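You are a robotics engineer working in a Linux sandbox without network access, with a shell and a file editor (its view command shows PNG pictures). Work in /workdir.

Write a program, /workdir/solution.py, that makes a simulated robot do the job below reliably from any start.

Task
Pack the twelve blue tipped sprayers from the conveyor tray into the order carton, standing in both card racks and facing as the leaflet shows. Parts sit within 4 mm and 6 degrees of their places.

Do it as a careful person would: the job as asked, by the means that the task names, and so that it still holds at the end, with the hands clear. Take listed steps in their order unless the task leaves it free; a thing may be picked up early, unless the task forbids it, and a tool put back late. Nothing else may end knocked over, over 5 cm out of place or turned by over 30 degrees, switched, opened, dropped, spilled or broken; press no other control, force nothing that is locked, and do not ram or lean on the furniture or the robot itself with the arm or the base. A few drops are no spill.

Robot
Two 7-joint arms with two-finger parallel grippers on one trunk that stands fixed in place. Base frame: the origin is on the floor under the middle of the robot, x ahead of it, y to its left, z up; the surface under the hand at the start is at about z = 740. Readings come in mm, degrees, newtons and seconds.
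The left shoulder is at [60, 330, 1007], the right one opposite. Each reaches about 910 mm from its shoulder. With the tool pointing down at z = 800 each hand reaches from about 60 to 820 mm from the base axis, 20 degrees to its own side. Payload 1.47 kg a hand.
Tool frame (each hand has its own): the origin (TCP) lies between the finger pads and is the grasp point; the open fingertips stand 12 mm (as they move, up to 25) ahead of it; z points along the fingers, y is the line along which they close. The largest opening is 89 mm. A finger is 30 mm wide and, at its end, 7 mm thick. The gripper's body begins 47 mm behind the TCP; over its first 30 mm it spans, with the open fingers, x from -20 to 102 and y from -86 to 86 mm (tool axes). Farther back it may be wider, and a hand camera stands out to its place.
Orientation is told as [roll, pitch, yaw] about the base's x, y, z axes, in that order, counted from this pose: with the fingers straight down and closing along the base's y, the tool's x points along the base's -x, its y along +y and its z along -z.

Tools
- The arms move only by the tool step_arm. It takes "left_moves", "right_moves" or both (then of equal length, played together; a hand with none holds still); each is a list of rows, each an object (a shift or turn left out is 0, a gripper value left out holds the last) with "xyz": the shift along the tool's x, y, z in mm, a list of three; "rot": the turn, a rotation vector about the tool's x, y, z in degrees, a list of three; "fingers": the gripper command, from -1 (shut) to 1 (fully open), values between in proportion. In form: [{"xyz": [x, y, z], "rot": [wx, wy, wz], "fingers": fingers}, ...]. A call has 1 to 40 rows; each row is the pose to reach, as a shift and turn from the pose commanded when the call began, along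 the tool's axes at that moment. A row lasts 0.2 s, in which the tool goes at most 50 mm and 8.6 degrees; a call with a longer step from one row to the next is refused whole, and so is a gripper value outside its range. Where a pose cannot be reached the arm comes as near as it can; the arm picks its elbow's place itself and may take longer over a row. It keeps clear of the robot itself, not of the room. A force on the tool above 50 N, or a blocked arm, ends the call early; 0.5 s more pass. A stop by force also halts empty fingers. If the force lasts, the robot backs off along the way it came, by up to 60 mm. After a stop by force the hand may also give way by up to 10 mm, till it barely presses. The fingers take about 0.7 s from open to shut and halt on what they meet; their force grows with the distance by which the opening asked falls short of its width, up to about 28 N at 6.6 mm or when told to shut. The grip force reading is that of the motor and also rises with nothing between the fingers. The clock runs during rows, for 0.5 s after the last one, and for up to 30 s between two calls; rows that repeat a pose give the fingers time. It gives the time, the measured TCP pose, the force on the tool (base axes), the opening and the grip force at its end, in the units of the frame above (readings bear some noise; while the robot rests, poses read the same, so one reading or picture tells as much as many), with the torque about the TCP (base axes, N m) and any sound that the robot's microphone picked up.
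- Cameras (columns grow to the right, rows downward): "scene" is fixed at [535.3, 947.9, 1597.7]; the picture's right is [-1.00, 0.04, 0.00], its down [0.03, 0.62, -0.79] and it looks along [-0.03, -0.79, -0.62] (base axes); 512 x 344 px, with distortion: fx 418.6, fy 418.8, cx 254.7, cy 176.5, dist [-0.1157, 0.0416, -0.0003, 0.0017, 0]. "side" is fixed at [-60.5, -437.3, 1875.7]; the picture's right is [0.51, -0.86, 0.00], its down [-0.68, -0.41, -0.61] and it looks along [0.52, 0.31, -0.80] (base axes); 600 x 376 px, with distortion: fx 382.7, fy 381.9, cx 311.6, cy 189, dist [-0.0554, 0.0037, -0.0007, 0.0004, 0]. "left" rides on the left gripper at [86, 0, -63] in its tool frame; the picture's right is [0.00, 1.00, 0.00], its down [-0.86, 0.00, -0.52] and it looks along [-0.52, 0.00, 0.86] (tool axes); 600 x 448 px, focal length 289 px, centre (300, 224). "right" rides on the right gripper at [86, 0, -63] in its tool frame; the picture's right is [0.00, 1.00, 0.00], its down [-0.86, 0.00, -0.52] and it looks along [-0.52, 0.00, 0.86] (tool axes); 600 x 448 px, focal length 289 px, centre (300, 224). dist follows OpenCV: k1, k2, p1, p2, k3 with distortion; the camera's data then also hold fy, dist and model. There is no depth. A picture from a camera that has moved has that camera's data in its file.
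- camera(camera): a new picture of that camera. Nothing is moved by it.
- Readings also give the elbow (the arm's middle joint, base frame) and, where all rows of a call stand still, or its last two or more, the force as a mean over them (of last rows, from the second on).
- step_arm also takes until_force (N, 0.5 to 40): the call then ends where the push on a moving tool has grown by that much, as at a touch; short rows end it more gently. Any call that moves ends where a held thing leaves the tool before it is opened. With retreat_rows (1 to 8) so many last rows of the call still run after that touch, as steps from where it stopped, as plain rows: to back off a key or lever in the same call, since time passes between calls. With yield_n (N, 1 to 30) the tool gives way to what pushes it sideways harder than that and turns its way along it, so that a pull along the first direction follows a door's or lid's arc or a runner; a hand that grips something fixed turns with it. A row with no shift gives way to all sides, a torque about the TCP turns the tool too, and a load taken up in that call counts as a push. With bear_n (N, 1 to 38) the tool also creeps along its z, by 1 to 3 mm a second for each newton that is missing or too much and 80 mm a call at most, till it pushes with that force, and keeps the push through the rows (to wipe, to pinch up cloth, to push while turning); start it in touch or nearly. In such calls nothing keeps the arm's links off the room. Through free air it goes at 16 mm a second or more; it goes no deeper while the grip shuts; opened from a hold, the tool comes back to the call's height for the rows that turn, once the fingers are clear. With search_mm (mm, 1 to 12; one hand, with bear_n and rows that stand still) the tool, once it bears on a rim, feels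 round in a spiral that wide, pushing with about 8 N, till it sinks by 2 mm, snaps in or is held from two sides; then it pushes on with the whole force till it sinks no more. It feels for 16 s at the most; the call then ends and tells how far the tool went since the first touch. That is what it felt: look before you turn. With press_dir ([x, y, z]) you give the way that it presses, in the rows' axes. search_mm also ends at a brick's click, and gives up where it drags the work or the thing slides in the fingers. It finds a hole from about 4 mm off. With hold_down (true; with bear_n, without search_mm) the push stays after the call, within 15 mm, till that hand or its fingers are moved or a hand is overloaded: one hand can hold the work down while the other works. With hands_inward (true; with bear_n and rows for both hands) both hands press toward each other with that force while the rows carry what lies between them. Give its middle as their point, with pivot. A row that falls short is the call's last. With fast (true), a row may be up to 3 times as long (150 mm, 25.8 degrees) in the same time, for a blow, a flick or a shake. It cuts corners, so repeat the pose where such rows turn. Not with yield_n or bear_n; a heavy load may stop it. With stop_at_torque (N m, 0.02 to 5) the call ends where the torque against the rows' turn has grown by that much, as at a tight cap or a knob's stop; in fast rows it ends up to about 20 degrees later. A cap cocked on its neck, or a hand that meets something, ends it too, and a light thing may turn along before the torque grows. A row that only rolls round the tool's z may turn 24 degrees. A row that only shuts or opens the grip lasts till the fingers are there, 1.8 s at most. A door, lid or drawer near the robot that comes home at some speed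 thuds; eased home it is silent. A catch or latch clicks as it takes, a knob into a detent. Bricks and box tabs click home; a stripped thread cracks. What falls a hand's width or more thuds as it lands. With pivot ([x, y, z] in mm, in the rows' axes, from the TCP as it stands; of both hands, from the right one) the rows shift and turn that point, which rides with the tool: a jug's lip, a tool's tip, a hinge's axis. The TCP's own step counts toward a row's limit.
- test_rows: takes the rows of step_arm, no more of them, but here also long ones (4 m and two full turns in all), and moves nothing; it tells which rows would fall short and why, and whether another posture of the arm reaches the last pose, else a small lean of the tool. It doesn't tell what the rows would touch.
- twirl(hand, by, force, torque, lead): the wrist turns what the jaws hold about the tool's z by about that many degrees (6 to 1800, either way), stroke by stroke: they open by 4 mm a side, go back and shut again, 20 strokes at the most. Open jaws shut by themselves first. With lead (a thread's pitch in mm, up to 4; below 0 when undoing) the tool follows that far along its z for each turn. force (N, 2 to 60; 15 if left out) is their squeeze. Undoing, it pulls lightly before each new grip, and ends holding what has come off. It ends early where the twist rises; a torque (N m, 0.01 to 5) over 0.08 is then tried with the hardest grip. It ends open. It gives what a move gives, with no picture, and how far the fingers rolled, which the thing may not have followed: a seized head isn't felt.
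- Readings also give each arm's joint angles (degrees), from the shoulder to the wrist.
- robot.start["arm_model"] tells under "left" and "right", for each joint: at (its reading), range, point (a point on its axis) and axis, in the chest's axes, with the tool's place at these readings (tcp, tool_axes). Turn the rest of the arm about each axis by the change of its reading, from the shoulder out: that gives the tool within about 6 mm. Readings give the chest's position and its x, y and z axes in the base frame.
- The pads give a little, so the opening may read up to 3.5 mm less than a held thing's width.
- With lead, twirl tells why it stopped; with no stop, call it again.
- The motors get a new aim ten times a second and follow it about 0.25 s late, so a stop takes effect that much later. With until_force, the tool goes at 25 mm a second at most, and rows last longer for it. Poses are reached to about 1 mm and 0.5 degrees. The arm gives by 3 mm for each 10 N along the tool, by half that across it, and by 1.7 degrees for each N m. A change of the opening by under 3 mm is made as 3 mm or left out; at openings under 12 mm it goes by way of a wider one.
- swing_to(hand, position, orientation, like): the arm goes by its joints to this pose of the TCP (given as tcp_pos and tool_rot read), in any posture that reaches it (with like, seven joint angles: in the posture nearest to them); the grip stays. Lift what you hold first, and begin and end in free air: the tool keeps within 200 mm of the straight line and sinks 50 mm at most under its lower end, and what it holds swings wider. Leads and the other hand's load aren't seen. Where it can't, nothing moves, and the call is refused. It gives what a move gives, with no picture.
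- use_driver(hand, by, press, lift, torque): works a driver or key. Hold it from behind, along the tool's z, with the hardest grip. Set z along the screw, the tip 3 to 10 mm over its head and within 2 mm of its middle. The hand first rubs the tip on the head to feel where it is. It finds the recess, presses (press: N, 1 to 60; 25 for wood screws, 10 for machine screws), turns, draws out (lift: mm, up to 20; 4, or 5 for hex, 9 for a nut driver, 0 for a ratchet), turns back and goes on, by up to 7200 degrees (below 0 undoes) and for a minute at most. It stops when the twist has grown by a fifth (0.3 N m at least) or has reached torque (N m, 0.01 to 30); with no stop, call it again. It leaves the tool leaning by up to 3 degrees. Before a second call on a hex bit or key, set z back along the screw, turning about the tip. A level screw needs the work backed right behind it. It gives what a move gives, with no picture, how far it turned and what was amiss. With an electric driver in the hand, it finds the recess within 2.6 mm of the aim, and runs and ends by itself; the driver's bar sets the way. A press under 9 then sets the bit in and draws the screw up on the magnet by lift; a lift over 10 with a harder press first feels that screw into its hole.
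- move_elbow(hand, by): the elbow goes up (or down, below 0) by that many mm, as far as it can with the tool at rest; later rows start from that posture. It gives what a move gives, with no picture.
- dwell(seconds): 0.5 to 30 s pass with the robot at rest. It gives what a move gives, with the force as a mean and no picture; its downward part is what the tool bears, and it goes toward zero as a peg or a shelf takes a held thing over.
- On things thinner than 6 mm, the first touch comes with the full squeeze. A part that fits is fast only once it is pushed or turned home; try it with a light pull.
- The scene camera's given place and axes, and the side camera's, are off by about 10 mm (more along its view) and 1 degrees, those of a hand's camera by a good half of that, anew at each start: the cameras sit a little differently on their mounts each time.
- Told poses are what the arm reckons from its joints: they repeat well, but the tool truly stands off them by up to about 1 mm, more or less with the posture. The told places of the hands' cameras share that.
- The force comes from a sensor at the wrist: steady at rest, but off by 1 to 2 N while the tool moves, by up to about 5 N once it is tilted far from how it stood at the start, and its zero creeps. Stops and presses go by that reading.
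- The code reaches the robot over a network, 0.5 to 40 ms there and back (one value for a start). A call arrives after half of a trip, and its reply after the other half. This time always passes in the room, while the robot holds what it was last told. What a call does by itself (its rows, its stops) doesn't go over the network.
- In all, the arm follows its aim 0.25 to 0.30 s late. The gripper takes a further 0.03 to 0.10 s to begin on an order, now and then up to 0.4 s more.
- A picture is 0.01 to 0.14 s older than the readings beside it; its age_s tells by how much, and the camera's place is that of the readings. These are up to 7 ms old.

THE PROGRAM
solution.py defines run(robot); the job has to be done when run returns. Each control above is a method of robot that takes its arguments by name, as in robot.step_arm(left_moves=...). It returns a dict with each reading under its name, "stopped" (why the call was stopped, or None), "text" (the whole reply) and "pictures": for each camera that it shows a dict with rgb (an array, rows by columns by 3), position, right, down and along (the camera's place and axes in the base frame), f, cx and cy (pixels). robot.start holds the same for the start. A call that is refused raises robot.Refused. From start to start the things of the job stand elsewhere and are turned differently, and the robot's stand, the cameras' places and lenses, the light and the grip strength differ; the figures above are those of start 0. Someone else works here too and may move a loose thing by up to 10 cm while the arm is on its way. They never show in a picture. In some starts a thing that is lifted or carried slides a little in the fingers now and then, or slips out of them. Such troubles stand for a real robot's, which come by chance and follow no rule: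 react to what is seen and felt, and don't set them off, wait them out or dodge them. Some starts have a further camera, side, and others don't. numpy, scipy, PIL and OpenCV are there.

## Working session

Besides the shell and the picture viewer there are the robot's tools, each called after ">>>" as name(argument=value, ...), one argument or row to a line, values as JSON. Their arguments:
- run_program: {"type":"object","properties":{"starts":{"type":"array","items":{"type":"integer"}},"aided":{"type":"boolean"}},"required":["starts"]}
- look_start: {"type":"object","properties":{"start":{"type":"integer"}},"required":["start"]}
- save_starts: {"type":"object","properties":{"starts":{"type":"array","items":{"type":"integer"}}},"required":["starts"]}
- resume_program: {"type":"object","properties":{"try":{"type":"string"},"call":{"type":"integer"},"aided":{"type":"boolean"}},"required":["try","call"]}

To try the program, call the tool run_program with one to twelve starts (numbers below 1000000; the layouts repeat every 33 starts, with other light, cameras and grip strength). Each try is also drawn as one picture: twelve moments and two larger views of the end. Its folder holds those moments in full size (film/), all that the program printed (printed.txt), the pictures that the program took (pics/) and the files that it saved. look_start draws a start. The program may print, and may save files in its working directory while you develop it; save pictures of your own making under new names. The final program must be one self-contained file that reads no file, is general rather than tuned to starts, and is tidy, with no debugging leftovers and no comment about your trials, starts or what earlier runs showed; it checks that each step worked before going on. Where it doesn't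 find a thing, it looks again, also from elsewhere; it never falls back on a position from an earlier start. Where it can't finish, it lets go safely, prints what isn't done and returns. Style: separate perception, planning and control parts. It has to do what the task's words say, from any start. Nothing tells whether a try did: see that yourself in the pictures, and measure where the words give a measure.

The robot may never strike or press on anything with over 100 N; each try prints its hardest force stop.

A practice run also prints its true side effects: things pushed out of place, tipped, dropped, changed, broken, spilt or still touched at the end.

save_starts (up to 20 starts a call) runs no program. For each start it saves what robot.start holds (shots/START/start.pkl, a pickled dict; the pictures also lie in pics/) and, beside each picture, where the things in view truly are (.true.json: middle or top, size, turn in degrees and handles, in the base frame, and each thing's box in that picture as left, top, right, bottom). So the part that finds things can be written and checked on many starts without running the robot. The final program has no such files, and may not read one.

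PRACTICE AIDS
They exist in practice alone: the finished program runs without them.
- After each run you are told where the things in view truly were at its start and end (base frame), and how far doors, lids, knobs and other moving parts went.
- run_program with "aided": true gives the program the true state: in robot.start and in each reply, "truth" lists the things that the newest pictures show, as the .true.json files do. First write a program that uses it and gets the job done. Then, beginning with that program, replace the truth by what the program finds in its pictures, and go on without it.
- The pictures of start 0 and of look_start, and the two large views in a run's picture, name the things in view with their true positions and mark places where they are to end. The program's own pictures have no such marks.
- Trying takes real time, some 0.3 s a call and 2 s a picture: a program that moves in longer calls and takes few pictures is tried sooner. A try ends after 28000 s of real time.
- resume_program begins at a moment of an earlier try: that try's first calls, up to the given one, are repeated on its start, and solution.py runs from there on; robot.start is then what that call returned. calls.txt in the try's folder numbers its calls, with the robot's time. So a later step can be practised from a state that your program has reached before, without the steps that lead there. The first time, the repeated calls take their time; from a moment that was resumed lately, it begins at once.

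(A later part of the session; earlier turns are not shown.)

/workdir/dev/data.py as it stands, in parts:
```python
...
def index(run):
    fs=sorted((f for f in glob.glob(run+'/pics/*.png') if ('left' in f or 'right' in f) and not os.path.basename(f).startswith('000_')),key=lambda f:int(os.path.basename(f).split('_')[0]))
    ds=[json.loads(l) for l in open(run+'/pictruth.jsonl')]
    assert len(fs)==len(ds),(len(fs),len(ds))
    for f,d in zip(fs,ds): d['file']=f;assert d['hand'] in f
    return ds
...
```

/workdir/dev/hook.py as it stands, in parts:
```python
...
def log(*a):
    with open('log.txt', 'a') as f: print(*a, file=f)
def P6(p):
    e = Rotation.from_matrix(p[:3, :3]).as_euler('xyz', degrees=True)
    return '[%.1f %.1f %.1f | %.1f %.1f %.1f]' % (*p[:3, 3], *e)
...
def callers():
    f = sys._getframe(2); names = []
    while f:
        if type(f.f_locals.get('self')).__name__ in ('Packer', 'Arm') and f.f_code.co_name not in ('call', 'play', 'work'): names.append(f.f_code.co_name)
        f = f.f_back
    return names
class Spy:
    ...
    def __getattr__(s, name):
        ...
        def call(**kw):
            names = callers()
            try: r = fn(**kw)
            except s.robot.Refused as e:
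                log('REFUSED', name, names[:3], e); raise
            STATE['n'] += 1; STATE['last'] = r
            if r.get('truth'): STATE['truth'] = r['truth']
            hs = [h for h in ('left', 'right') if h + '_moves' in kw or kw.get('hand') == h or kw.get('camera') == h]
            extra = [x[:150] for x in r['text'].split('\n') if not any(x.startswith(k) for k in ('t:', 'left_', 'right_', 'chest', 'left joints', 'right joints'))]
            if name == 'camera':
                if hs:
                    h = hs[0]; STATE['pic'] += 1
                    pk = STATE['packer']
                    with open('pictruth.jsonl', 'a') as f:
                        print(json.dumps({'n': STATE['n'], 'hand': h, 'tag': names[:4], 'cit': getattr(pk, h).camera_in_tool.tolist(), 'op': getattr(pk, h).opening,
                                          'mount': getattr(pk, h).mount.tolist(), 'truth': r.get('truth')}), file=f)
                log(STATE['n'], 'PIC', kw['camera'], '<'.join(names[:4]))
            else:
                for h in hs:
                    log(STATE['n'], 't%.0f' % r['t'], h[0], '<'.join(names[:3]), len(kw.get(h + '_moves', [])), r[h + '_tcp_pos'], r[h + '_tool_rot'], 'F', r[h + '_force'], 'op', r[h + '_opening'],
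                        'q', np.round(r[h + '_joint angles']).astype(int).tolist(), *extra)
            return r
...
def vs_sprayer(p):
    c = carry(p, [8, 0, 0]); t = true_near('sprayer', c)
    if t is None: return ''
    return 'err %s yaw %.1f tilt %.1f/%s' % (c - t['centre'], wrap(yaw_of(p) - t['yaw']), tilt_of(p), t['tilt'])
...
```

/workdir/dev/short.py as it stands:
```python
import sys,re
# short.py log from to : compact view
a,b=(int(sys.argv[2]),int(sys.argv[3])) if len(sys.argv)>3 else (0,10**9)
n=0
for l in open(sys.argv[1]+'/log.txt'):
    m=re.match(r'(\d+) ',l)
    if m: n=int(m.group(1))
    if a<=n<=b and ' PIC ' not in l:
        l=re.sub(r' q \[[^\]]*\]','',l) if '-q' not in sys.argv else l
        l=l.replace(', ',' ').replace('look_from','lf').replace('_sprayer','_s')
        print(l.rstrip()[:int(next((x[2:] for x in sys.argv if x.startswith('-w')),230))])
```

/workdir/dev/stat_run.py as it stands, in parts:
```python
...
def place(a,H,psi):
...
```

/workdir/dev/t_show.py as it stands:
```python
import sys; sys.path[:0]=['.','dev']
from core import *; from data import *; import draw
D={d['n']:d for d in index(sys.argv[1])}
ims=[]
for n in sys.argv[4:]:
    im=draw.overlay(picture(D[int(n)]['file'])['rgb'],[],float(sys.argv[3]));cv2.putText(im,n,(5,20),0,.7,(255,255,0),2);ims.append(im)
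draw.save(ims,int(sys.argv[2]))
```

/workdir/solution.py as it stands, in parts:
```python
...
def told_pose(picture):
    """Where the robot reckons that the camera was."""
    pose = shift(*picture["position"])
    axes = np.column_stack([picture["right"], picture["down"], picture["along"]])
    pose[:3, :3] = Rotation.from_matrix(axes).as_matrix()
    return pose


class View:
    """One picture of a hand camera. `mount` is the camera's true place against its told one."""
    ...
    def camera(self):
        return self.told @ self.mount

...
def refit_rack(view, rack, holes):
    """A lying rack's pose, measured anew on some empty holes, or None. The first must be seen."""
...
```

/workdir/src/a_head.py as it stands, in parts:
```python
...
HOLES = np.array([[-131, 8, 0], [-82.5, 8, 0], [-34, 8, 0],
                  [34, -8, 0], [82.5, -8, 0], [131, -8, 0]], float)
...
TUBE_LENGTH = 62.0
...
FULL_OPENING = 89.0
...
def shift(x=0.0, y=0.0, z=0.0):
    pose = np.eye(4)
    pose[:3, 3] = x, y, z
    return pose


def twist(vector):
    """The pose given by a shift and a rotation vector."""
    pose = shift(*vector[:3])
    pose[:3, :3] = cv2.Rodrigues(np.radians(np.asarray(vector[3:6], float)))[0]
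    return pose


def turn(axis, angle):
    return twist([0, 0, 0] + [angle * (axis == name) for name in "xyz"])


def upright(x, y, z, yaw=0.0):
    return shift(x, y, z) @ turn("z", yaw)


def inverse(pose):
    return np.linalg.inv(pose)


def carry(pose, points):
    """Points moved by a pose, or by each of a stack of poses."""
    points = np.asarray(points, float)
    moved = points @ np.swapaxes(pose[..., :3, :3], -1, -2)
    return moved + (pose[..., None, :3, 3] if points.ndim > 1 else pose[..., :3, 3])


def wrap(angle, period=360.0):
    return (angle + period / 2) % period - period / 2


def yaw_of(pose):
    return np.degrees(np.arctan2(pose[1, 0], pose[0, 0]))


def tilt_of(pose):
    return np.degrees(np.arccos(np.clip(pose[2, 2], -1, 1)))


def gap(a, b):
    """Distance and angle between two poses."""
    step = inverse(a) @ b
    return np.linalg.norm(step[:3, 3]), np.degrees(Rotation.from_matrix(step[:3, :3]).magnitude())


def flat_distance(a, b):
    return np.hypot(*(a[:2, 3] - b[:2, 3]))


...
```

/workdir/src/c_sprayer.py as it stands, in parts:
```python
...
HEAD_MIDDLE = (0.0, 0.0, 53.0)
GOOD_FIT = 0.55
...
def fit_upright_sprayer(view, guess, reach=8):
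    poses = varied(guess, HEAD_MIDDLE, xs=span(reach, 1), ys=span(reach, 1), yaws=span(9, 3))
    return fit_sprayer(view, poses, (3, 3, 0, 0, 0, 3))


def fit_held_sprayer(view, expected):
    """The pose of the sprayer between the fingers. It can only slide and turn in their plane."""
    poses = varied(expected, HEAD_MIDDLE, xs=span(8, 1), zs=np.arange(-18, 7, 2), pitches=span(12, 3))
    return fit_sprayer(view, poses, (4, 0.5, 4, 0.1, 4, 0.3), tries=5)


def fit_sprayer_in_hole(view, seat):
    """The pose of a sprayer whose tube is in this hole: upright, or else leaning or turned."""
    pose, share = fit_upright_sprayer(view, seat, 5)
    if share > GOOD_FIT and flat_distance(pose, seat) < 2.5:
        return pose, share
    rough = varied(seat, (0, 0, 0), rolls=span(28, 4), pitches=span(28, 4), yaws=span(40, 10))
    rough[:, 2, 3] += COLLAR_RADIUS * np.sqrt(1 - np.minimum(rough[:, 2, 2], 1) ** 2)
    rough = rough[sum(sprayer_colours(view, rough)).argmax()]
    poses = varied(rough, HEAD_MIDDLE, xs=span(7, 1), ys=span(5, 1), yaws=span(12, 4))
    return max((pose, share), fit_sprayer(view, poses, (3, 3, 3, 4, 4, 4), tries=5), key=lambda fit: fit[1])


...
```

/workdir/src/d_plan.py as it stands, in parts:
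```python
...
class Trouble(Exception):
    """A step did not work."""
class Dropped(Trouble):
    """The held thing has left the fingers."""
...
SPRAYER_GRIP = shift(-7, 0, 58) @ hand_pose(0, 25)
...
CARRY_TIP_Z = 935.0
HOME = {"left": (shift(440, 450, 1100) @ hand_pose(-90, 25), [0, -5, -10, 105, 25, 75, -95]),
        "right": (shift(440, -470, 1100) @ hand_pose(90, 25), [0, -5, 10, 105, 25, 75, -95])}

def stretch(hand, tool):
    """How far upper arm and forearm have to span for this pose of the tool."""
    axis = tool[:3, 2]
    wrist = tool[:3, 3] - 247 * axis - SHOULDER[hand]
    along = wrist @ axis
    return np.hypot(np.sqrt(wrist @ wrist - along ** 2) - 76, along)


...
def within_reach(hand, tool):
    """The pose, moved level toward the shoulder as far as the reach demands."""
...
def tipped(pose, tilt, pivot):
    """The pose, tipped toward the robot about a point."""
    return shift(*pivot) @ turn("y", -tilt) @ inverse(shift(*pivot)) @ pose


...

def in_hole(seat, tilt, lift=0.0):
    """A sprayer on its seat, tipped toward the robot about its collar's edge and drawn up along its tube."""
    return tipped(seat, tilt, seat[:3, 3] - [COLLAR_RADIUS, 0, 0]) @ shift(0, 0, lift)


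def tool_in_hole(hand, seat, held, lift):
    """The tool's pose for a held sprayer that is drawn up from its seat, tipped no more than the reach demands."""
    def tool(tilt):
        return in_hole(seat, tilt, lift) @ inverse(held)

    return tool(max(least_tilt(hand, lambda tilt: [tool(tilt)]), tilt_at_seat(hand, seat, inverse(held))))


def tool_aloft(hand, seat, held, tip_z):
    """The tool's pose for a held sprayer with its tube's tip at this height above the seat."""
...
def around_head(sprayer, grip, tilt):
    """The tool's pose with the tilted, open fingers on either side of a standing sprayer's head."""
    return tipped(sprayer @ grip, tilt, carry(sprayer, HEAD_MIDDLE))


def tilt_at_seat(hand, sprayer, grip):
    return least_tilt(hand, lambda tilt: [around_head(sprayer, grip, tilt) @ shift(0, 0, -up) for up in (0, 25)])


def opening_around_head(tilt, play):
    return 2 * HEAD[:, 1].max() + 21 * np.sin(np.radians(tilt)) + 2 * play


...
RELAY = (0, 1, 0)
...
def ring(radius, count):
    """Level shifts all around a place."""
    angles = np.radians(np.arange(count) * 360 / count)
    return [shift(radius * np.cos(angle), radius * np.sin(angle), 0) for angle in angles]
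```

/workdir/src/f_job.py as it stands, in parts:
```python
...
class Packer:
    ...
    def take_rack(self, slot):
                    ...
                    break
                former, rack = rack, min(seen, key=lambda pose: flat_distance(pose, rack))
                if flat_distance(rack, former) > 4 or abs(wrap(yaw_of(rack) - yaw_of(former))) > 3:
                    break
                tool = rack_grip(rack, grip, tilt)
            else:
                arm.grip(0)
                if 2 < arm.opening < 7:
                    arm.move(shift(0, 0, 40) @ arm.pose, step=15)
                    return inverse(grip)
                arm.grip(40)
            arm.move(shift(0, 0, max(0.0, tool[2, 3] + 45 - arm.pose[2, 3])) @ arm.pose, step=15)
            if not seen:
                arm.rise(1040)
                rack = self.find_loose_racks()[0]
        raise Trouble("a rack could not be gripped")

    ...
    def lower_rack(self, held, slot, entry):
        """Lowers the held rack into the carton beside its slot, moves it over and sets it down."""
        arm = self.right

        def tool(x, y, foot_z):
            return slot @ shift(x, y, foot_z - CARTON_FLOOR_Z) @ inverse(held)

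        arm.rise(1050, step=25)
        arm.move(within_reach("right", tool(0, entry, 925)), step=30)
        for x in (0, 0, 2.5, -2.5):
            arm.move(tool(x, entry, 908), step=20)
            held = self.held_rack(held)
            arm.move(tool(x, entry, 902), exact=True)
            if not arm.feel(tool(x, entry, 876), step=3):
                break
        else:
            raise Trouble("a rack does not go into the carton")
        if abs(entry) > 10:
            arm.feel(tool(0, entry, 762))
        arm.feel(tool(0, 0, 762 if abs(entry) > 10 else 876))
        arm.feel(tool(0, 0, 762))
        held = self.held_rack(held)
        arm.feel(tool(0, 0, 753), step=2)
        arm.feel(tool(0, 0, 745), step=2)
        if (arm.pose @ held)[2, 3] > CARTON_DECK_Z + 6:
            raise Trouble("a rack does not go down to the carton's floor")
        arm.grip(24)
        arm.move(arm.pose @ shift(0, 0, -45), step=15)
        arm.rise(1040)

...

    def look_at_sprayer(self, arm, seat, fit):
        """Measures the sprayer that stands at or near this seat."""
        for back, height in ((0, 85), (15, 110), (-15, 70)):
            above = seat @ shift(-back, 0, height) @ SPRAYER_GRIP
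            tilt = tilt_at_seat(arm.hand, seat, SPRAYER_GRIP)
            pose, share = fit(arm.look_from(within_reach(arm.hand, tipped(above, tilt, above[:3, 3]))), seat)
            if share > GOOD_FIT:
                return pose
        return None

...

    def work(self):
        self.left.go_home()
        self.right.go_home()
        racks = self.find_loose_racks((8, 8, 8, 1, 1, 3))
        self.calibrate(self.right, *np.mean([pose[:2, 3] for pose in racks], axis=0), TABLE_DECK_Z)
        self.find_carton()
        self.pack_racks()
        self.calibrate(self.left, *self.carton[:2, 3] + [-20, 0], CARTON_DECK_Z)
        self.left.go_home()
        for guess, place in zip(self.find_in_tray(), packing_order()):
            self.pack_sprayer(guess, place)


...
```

View /tmp/m.png

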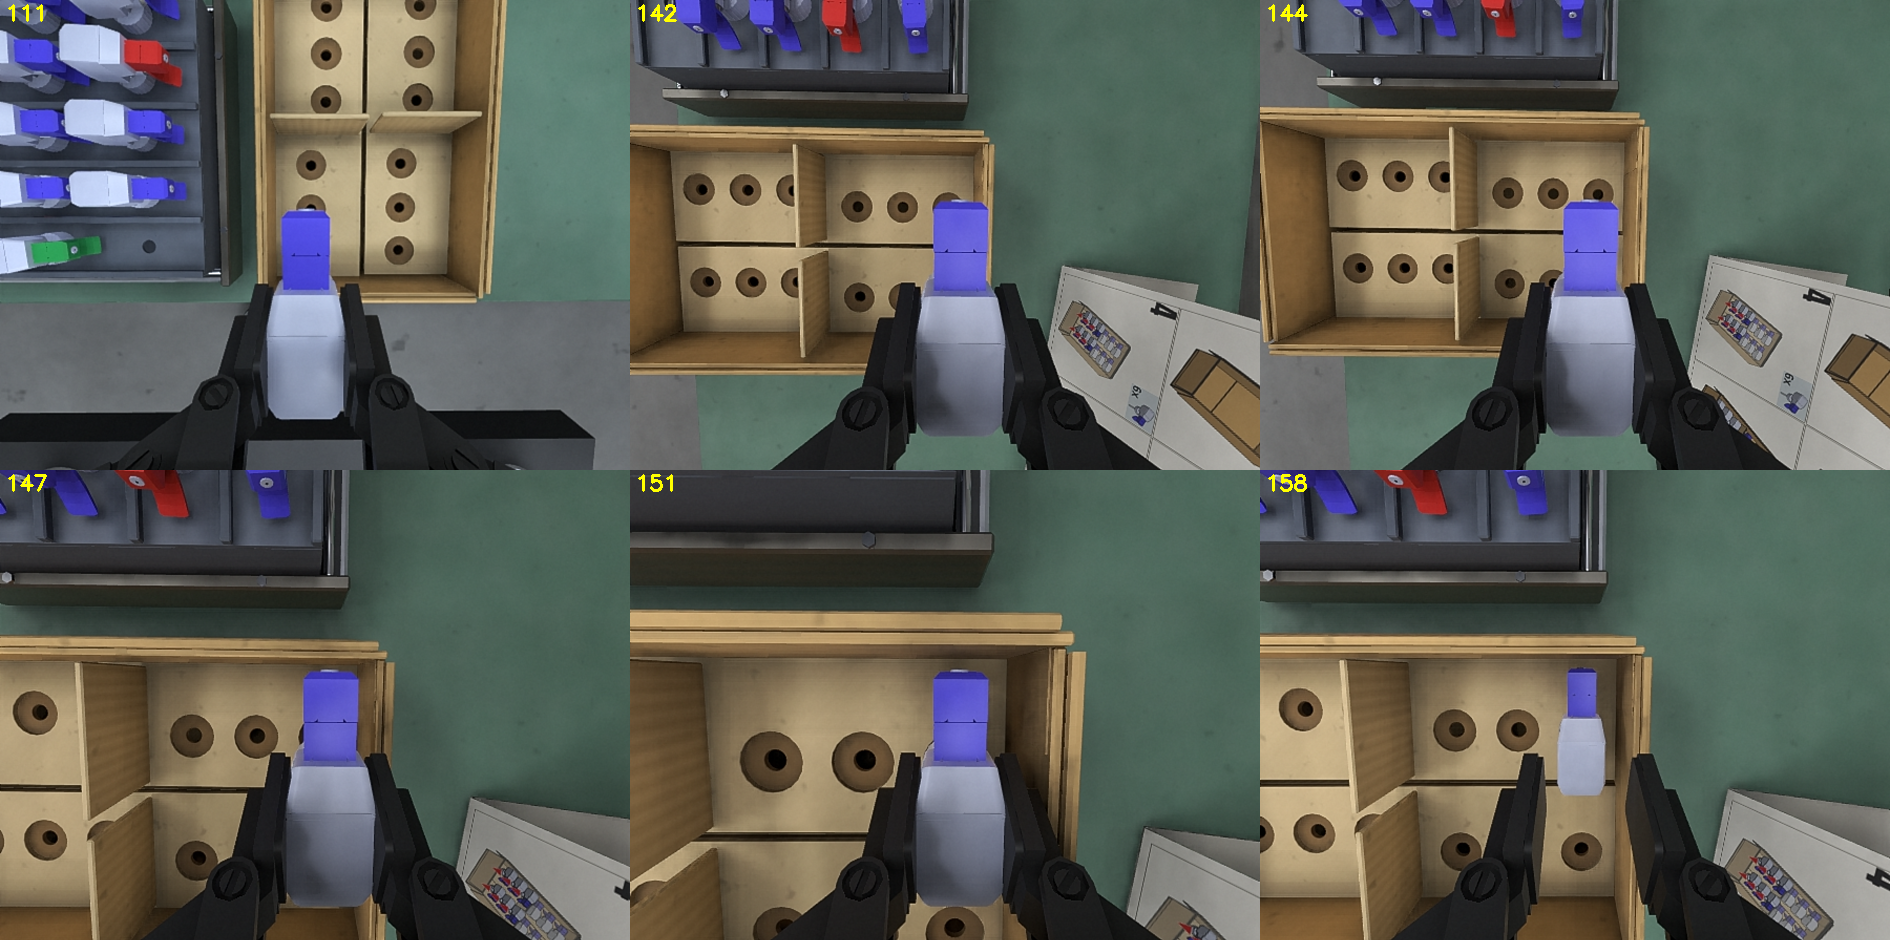

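```bash
cd /workdir
python - <<'EOF'
p='src/a_head.py';s=open(p).read()
s=s.replace('''def flat_distance(a, b):''','''def between(a, b, share):
    """The pose that lies this share of the straight way from a to b."""
    step = inverse(a) @ b
    return a @ twist(share * as_vector(step))


def flat_distance(a, b):''')
s=s.replace('''def turn(axis, angle):''','''def as_vector(pose):
    return np.append(pose[:3, 3], Rotation.from_matrix(pose[:3, :3]).as_rotvec(degrees=True))


def turn(axis, angle):''')
s=s.replace('''    step = inverse(a) @ b
    return np.linalg.norm(step[:3, 3]), np.degrees(Rotation.from_matrix(step[:3, :3]).magnitude())''','''    return np.linalg.norm(as_vector(inverse(a) @ b).reshape(2, 3), axis=1)''')
s=s.replace('''    step = inverse(a) @ b
    return a @ twist(share * as_vector(step))''','''    return a @ twist(share * as_vector(inverse(a) @ b))''')
open(p,'w').write(s)
EOF
cat > src/e_arm.py <<'EOF'
# ======================================================================================
# Control
# ======================================================================================

class Arm:
    """Moves one arm by poses in the base frame and takes its camera's pictures."""
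    LEVEL = np.diag([-1.0, 1.0, -1.0])

    def __init__(self, robot, hand):
        self.robot, self.hand = robot, hand
        self.reading = robot.start
        self.aim = self.pose         # the pose last commanded, from which the next rows count
        self.camera_in_tool = inverse(self.pose) @ told_pose(robot.start["pictures"][hand])
        self.mount = np.eye(4)       # the camera's true place against its told one
        self.bias = np.eye(4)        # a held sprayer's true pose against the one that the camera sees

    @property
    def pose(self):
        pose = shift(*self.reading[self.hand + "_tcp_pos"])
        turned = Rotation.from_euler("xyz", self.reading[self.hand + "_tool_rot"], degrees=True)
        pose[:3, :3] = turned.as_matrix() @ self.LEVEL
        return pose

    @property
    def opening(self):
        return self.reading[self.hand + "_opening"]

    def call(self, tool, **arguments):
        try:
            self.reading = tool(**arguments)
        except self.robot.Refused as refusal:
            raise Trouble(f"the {self.hand} arm refused a move: {refusal}") from refusal

    def play(self, targets, step, opening=None, **options):
        """Leads the tool through the targets in straight lines. Tells why it was stopped, if it was."""
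        path = straight_path([self.aim, *targets], step)
        while len(path) > 1:
            part, path = path[:39], path[38:]
            vectors = [as_vector(inverse(self.aim) @ pose).tolist() for pose in part[1:] + part[-1:] * 2]
            fingers = {} if opening is None else {"fingers": 2 * opening / FULL_OPENING - 1}
            rows = [{"xyz": vector[:3], "rot": vector[3:], **fingers} for vector in vectors]
            self.call(self.robot.step_arm, **{self.hand + "_moves": rows}, **options)
            self.aim = nearest_on_path(part, self.pose) if self.reading["stopped"] else part[-1]
            if (gap(self.aim, self.pose) > (2.5, 1.5)).any():
                self.aim = self.pose
            if self.reading["stopped"]:
                return self.reading["stopped"]
        return None

    def move(self, *targets, step=45.0, opening=None):
        """A move through free air."""
        for way in (targets, targets[-1:]):
            stopped = self.play(way, step, opening)
            if stopped and "force" in stopped:
                raise Trouble(f"the {self.hand} hand met something: {stopped}")
            if stopped or (gap(self.pose, targets[-1]) < (3, 2)).all():
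                return
        raise Trouble(f"the {self.hand} arm did not get where it should")

    def touch(self, target, step=5.0, force=3.0):
        """A slow move that ends at the first touch. Tells whether it touched."""
        return bool(self.play([target], step, until_force=force))

    def feel(self, target, step=5.0, force=3.0):
        """A slow move that ends where a touch is felt twice at the same spot. Tells whether it was."""
        last = None
        for _ in range(6):
            if not self.touch(target, step, force):
                return False
            if gap(self.aim, target)[0] < 1 or last is not None and gap(last, self.pose)[0] < 1.5:
                break
            last, step = self.pose, min(step, 2.5)
        return True

    def grip(self, opening):
        self.call(self.robot.step_arm, **{self.hand + "_moves": [{"fingers": 2 * opening / FULL_OPENING - 1}]})

    def rise(self, z, step=45.0):
        if self.aim[2, 3] < z:
            self.move(within_reach(self.hand, shift(0, 0, z - self.aim[2, 3]) @ self.aim), step=step)

    def go_home(self):
        """To the waiting place beside the work, in a posture from which all later moves are possible."""
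        home, posture = HOME[self.hand]
        self.rise(1010)
        angles = Rotation.from_matrix(home[:3, :3] @ self.LEVEL).as_euler("xyz", degrees=True)
        self.call(self.robot.swing_to, hand=self.hand, position=home[:3, 3].tolist(), orientation=angles.tolist(),
                  like=posture)
        self.aim = home if (gap(home, self.pose) < (3, 2)).all() else self.pose

    def look(self):
        picture = self.robot.camera(camera=self.hand)["pictures"][self.hand]
        return View(picture, self.camera_in_tool, self.mount, self.opening)

    def look_from(self, *targets, **options):
        self.move(*targets, **options)
        return self.look()


EOF
python - <<'EOF'
p='src/d_plan.py';s=open(p).read()
s=s.replace('''def stretch(hand, tool):''','''def straight_path(corners, step):
    """Poses on straight lines through the corners, at most `step` mm, and as many degrees up to 8, apart."""
    path = corners[:1]
    for start, end in zip(corners, corners[1:]):
        count = int(max(1, *np.ceil(gap(start, end) / (step, min(step, 8.0)))))
        path += [between(start, end, k / count) for k in range(1, count + 1)]
    return path


def nearest_on_path(path, pose):
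    points = []
    for start, end in zip(path, path[1:]):
        along = end[:3, 3] - start[:3, 3]
        share = (pose[:3, 3] - start[:3, 3]) @ along / max(along @ along, 1e-9)
        points.append(between(start, end, np.clip(share, 0, 1)))
    return min(points, key=lambda point: gap(point, pose).sum())


def stretch(hand, tool):''')
open(p,'w').write(s)

p='src/f_job.py';s=open(p).read()
s=s.replace("arm.move(tool(x, entry, 902), exact=True)","arm.move(tool(x, entry, 902))").replace("arm.pose @ shift","arm.aim @ shift").replace("@ arm.pose, step","@ arm.aim, step")
s=s.replace("""        arm.feel(tool(0, 0, 745), step=2)""","""        arm.touch(tool(0, 0, 745), step=2)""")
a=s.index('    def look_at_sprayer');b=s.index('    def work(self)')
s=s[:a]+'''    def look_at_sprayer(self, arm, seat, fit, *way):
        """Measures the sprayer that stands at or near this seat."""
        for back, height in ((0, 85), (15, 110), (-15, 70)):
            above = seat @ shift(-back, 0, height) @ SPRAYER_GRIP
            tool = within_reach(arm.hand, tipped(above, tilt_at_seat(arm.hand, seat, SPRAYER_GRIP), above[:3, 3]))
            pose, share = fit(arm.look_from(*way, tool, opening=42), seat)
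            if share > GOOD_FIT:
                return pose
            way = ()
        return None

    def grip_sprayer(self, arm, sprayer, seat, play):
        """Closes the fingers on a sprayer's head, straightening it over its seat. Gives its pose in the tool's frame."""
        head = carry(sprayer, HEAD_MIDDLE)
        standing = upright(*head, yaw_of(sprayer)) @ inverse(shift(*HEAD_MIDDLE))
        tilt = tilt_at_seat(arm.hand, standing, SPRAYER_GRIP)
        around = around_head(standing, SPRAYER_GRIP, tilt)
        opening = opening_around_head(tilt, play)
        arm.move(within_reach(arm.hand, around @ shift(0, 0, -42)), around @ shift(0, 0, -30), opening=opening, step=20)
        if arm.feel(around) and gap(arm.pose, around)[0] > 5:
            arm.move(around @ shift(0, 0, -30), step=10)
            raise Trouble("the fingers do not get around a sprayer")
        across = inverse(around) @ in_hole(seat, tilt) @ SPRAYER_GRIP
        if abs(across[1, 3]) > 2:
            arm.touch(around @ shift(0, across[1, 3], 0), step=2, force=5)
        arm.grip(0)
        if not 24 < arm.opening < 33:
            arm.grip(opening)
            arm.move(arm.aim @ shift(0, 0, -30), step=10)
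            raise Trouble("the fingers did not close on a sprayer's head")
        view = arm.look()
        held = between_fingers(inverse(view.tool) @ sprayer)
        seen, share = fit_held_sprayer(view, view.tool @ held @ inverse(arm.bias))
        if share < GOOD_FIT:
            return held
        if tilt < 2 and tilt_of(sprayer) < 0.1:
            arm.bias = inverse(seen) @ view.tool @ held
        return inverse(view.tool) @ seen @ arm.bias

    def held_sprayer(self, arm, view, held):
        """The held sprayer's pose in the tool's frame, taken anew from the picture if it has slid."""
        if arm.opening < 20:
            raise Dropped("a sprayer slipped out of the fingers")
        seen, share = fit_held_sprayer(view, view.tool @ held @ inverse(arm.bias))
        now = between_fingers(inverse(view.tool) @ seen @ arm.bias)
        return now if share > GOOD_FIT and (gap(now, held) > (1.0, 0.9)).any() else held

    def draw_out(self, arm, seat, held):
        arm.move(*(tool_in_hole(arm.hand, seat, held, lift) for lift in (10, 40, TUBE_LENGTH + 14)), step=20)
        arm.move(tool_aloft(arm.hand, seat, held, CARRY_TIP_Z))

    def bring_over(self, arm, place, held):
        """Carries the held sprayer to where the camera sees its hole, and measures the hole."""
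        rack, hole, _ = place
        empty = [hole] + [k for k in range(len(HOLES)) if abs(k - hole) == 1 and (rack, k) not in self.filled]
        for back, nearer in ((85, 0), (100, 20), (75, -20)):
            tool = tool_aloft(arm.hand, shift(-nearer, 0, 0) @ self.seat(place) @ shift(-back, 0, 0), held, CARRY_TIP_Z)
            view = arm.look_from(tool)
            held = self.held_sprayer(arm, view, held)
            pose = refit_rack(view, self.racks[rack], empty)
            if pose is not None:
                self.racks[rack] = pose
                return held
        raise Trouble("the next hole is not seen to be free")

    def thread_tube(self, arm, seat, held):
        """Lowers the tube through the hole. Gives the sprayer's pose in the hand."""
        way = [tool_aloft(arm.hand, seat, held, 905)]
        for nudge in [np.eye(4)] * 2 + ring(4, 4) + ring(7, 8):
            for _ in range(3):
                view = arm.look_from(*way, tool_in_hole(arm.hand, seat @ nudge, held, TUBE_LENGTH + 18), step=25)
                former, held, way = held, self.held_sprayer(arm, view, held), []
                if held is former:
                    break
            arm.touch(tool_in_hole(arm.hand, seat @ nudge, held, TUBE_LENGTH - 12), step=3, force=2)
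            if (arm.pose @ held)[2, 3] - seat[2, 3] < TUBE_LENGTH - 6:
                return held
            way = [arm.aim @ held @ shift(0, 0, 10) @ inverse(held)]
        raise Trouble("a sprayer's tube does not find its hole")

    def set_down(self, arm, seat, held):
        """Lowers the collar into its recess, feeling around if it lands on the deck, and lets go.

        Gives the seat as it was felt.
        """
        arm.touch(tool_in_hole(arm.hand, seat, held, 14))
        held = self.held_sprayer(arm, arm.look(), held)
        tilt = tilt_at_seat(arm.hand, seat, inverse(held))
        for nudge in [np.eye(4)] + ring(1.8, 6) + ring(3.2, 6) + [np.eye(4)]:
            found = seat @ nudge
            arm.play([in_hole(found, tilt, lift) @ inverse(held) for lift in (7, -0.5)], 2, until_force=2)
            if (arm.pose @ held)[2, 3] - in_hole(found, tilt)[2, 3] < 1.8:
                break
            arm.move(arm.aim @ held @ shift(0, 0, 3) @ inverse(held))
        at_wall = abs(carry(inverse(self.carton), seat[:3, 3])[0]) > 110
        arm.grip(opening_around_head(tilt, 1.7 if at_wall else 2.7))
        if tilt > 1:
            arm.move(around_head(found, inverse(held), tilt), step=2)
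        arm.move(arm.aim @ shift(0, 0, -28), step=7)
        return found

    def put(self, arm, place, held):
        held = self.bring_over(arm, place, held)
        seat = self.seat(place)
        seat = self.set_down(arm, seat, self.thread_tube(arm, seat, held))
        self.filled.add(place[:2])
        return seat

    def settle(self, arm, place, seat):
        """Checks that the sprayer at this place sits right, and sets it anew if it does not."""
        for attempt in range(4):
            sprayer = self.look_at_sprayer(arm, seat, fit_sprayer_in_hole)
            if sprayer is None:
                raise Trouble("a sprayer is not seen in its hole")
            if tilt_of(sprayer) < 4.5 and abs(wrap(yaw_of(sprayer) - place[2])) < 3.5 + attempt / 2:
                self.packed.add(place)
                return
            if attempt < 3:
                held = self.grip_sprayer(arm, sprayer, seat, 2.3)
                arm.move(shift(0, 0, 10) @ arm.aim, step=5)
                seat = self.set_down(arm, seat, held)
        raise Trouble("a sprayer does not sit right")

    def pack_sprayer(self, guess, place):
        left, right = self.left, self.right
        sprayer = self.look_at_sprayer(left, guess, fit_upright_sprayer)
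        if sprayer is None:
            raise Trouble("a sprayer is no longer seen in the tray")
        held = self.grip_sprayer(left, sprayer, sprayer, 6)
        self.draw_out(left, sprayer, held)
        arm = left
        if place[2] > 0:
            seat = self.put(left, RELAY, held)
            left.go_home()
            arm = right
            sprayer = self.look_at_sprayer(arm, seat, fit_sprayer_in_hole,
                                           within_reach("right", shift(0, 0, 150) @ seat @ SPRAYER_GRIP))
            if sprayer is None:
                raise Trouble("the sprayer is not seen at the relay")
            if tilt_of(sprayer) < 0.1:
                seat = sprayer
            held = self.grip_sprayer(arm, sprayer, seat, 6)
            self.draw_out(arm, seat, held)
            self.filled.discard(RELAY[:2])
        self.settle(arm, place, self.put(arm, place, held))
        arm.go_home()

'''+s[b:]
open(p,'w').write(s)

p='src/d_plan.py';s=open(p).read()
s=s.replace('''def in_hole(seat, tilt, lift=0.0):''','''def between_fingers(held):
    """A sprayer's pose in the tool's frame, as it is when the shut fingers have centred and aligned its head."""
    slid = inverse(inverse(SPRAYER_GRIP)) @ held
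    x, _, z = carry(slid, HEAD_MIDDLE)
    pitch = np.degrees(np.arctan2(-slid[2, 0], slid[0, 0]))
    return inverse(SPRAYER_GRIP) @ shift(x, 0, z) @ turn("y", pitch) @ inverse(shift(*HEAD_MIDDLE))


def in_hole(seat, tilt, lift=0.0):''').replace("inverse(inverse(SPRAYER_GRIP)) @ held","SPRAYER_GRIP @ held")
open(p,'w').write(s)
p='src/c_sprayer.py';s=open(p).read()
s=s.replace("""    pose, share = fit_upright_sprayer(view, seat, 5)
    if share > GOOD_FIT and flat_distance(pose, seat) < 2.5:""","""    pose, share = fit_upright_sprayer(view, seat, 6)
    if share > 0.7 and flat_distance(pose, seat) < 4:""")
s=s.replace("(3, 3, 0, 0, 0, 3))","(3, 3, 0, 0, 0, 3))")
open(p,'w').write(s)
p='dev/hook.py';s=open(p).read()
s=s.replace("extra = [x[:150] for x","extra = [x[:400].replace('the force on the tool changed by as much as was asked', 'TOUCH').replace('the commanded pose now lies on the row\\'s line, as far along as', '~') for x")
s=s.replace("""r[h + '_tcp_pos'], r[h + '_tool_rot'], 'F',""","""r[h + '_tcp_pos'], r[h + '_tool_rot'], 'F',""")
s+='''
_play = Arm.play
def __play(self, *a, **k):
    r = _play(self, *a, **k); e = as_vector(inverse(self.aim) @ self.pose)
    if np.abs(e[:3]).max() > .7 or np.abs(e[3:]).max() > .5: log('      aim-err', e)
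    return r
Arm.play = __play
_held = Packer.held_sprayer
def __held(self, arm, view, held):
    r = _held(self, arm, view, held)
    log('    > held', 'SLID ' + P6(inverse(held) @ r) if r is not held else 'same', vs_sprayer(view.tool @ r))
    return r
Packer.held_sprayer = __held
_grip = Packer.grip_sprayer
def __grip(self, arm, *a):
    r = _grip(self, arm, *a); log('    > gripped', P6(SPRAYER_GRIP @ r), 'bias', P6(arm.bias)); return r
Packer.grip_sprayer = __grip
'''
s=s.replace("not in ('call', 'play', 'work')","not in ('call', 'play', 'work', '__play', '__held', '__grip')")
open(p,'w').write(s)
EOF
python build.py dev/hook.py; python -c "
from solution import *
print(between_fingers(inverse(SPRAYER_GRIP)@twist([1,2,3,1,4,1])), SPRAYER_GRIP@between_fingers(inverse(SPRAYER_GRIP)@twist([1,2,3,1,4,1])))"
```

```text
[[  0.9   0.    0.5 -16. ]
 [  0.   -1.    0.    0. ]
 [  0.5   0.   -0.9  53.2]
 [  0.    0.    0.    1. ]] [[ 1.   0.   0.1  1. ]
 [ 0.   1.   0.   0. ]
 [-0.1  0.   1.   3. ]
 [ 0.   0.   0.   1. ]]
```

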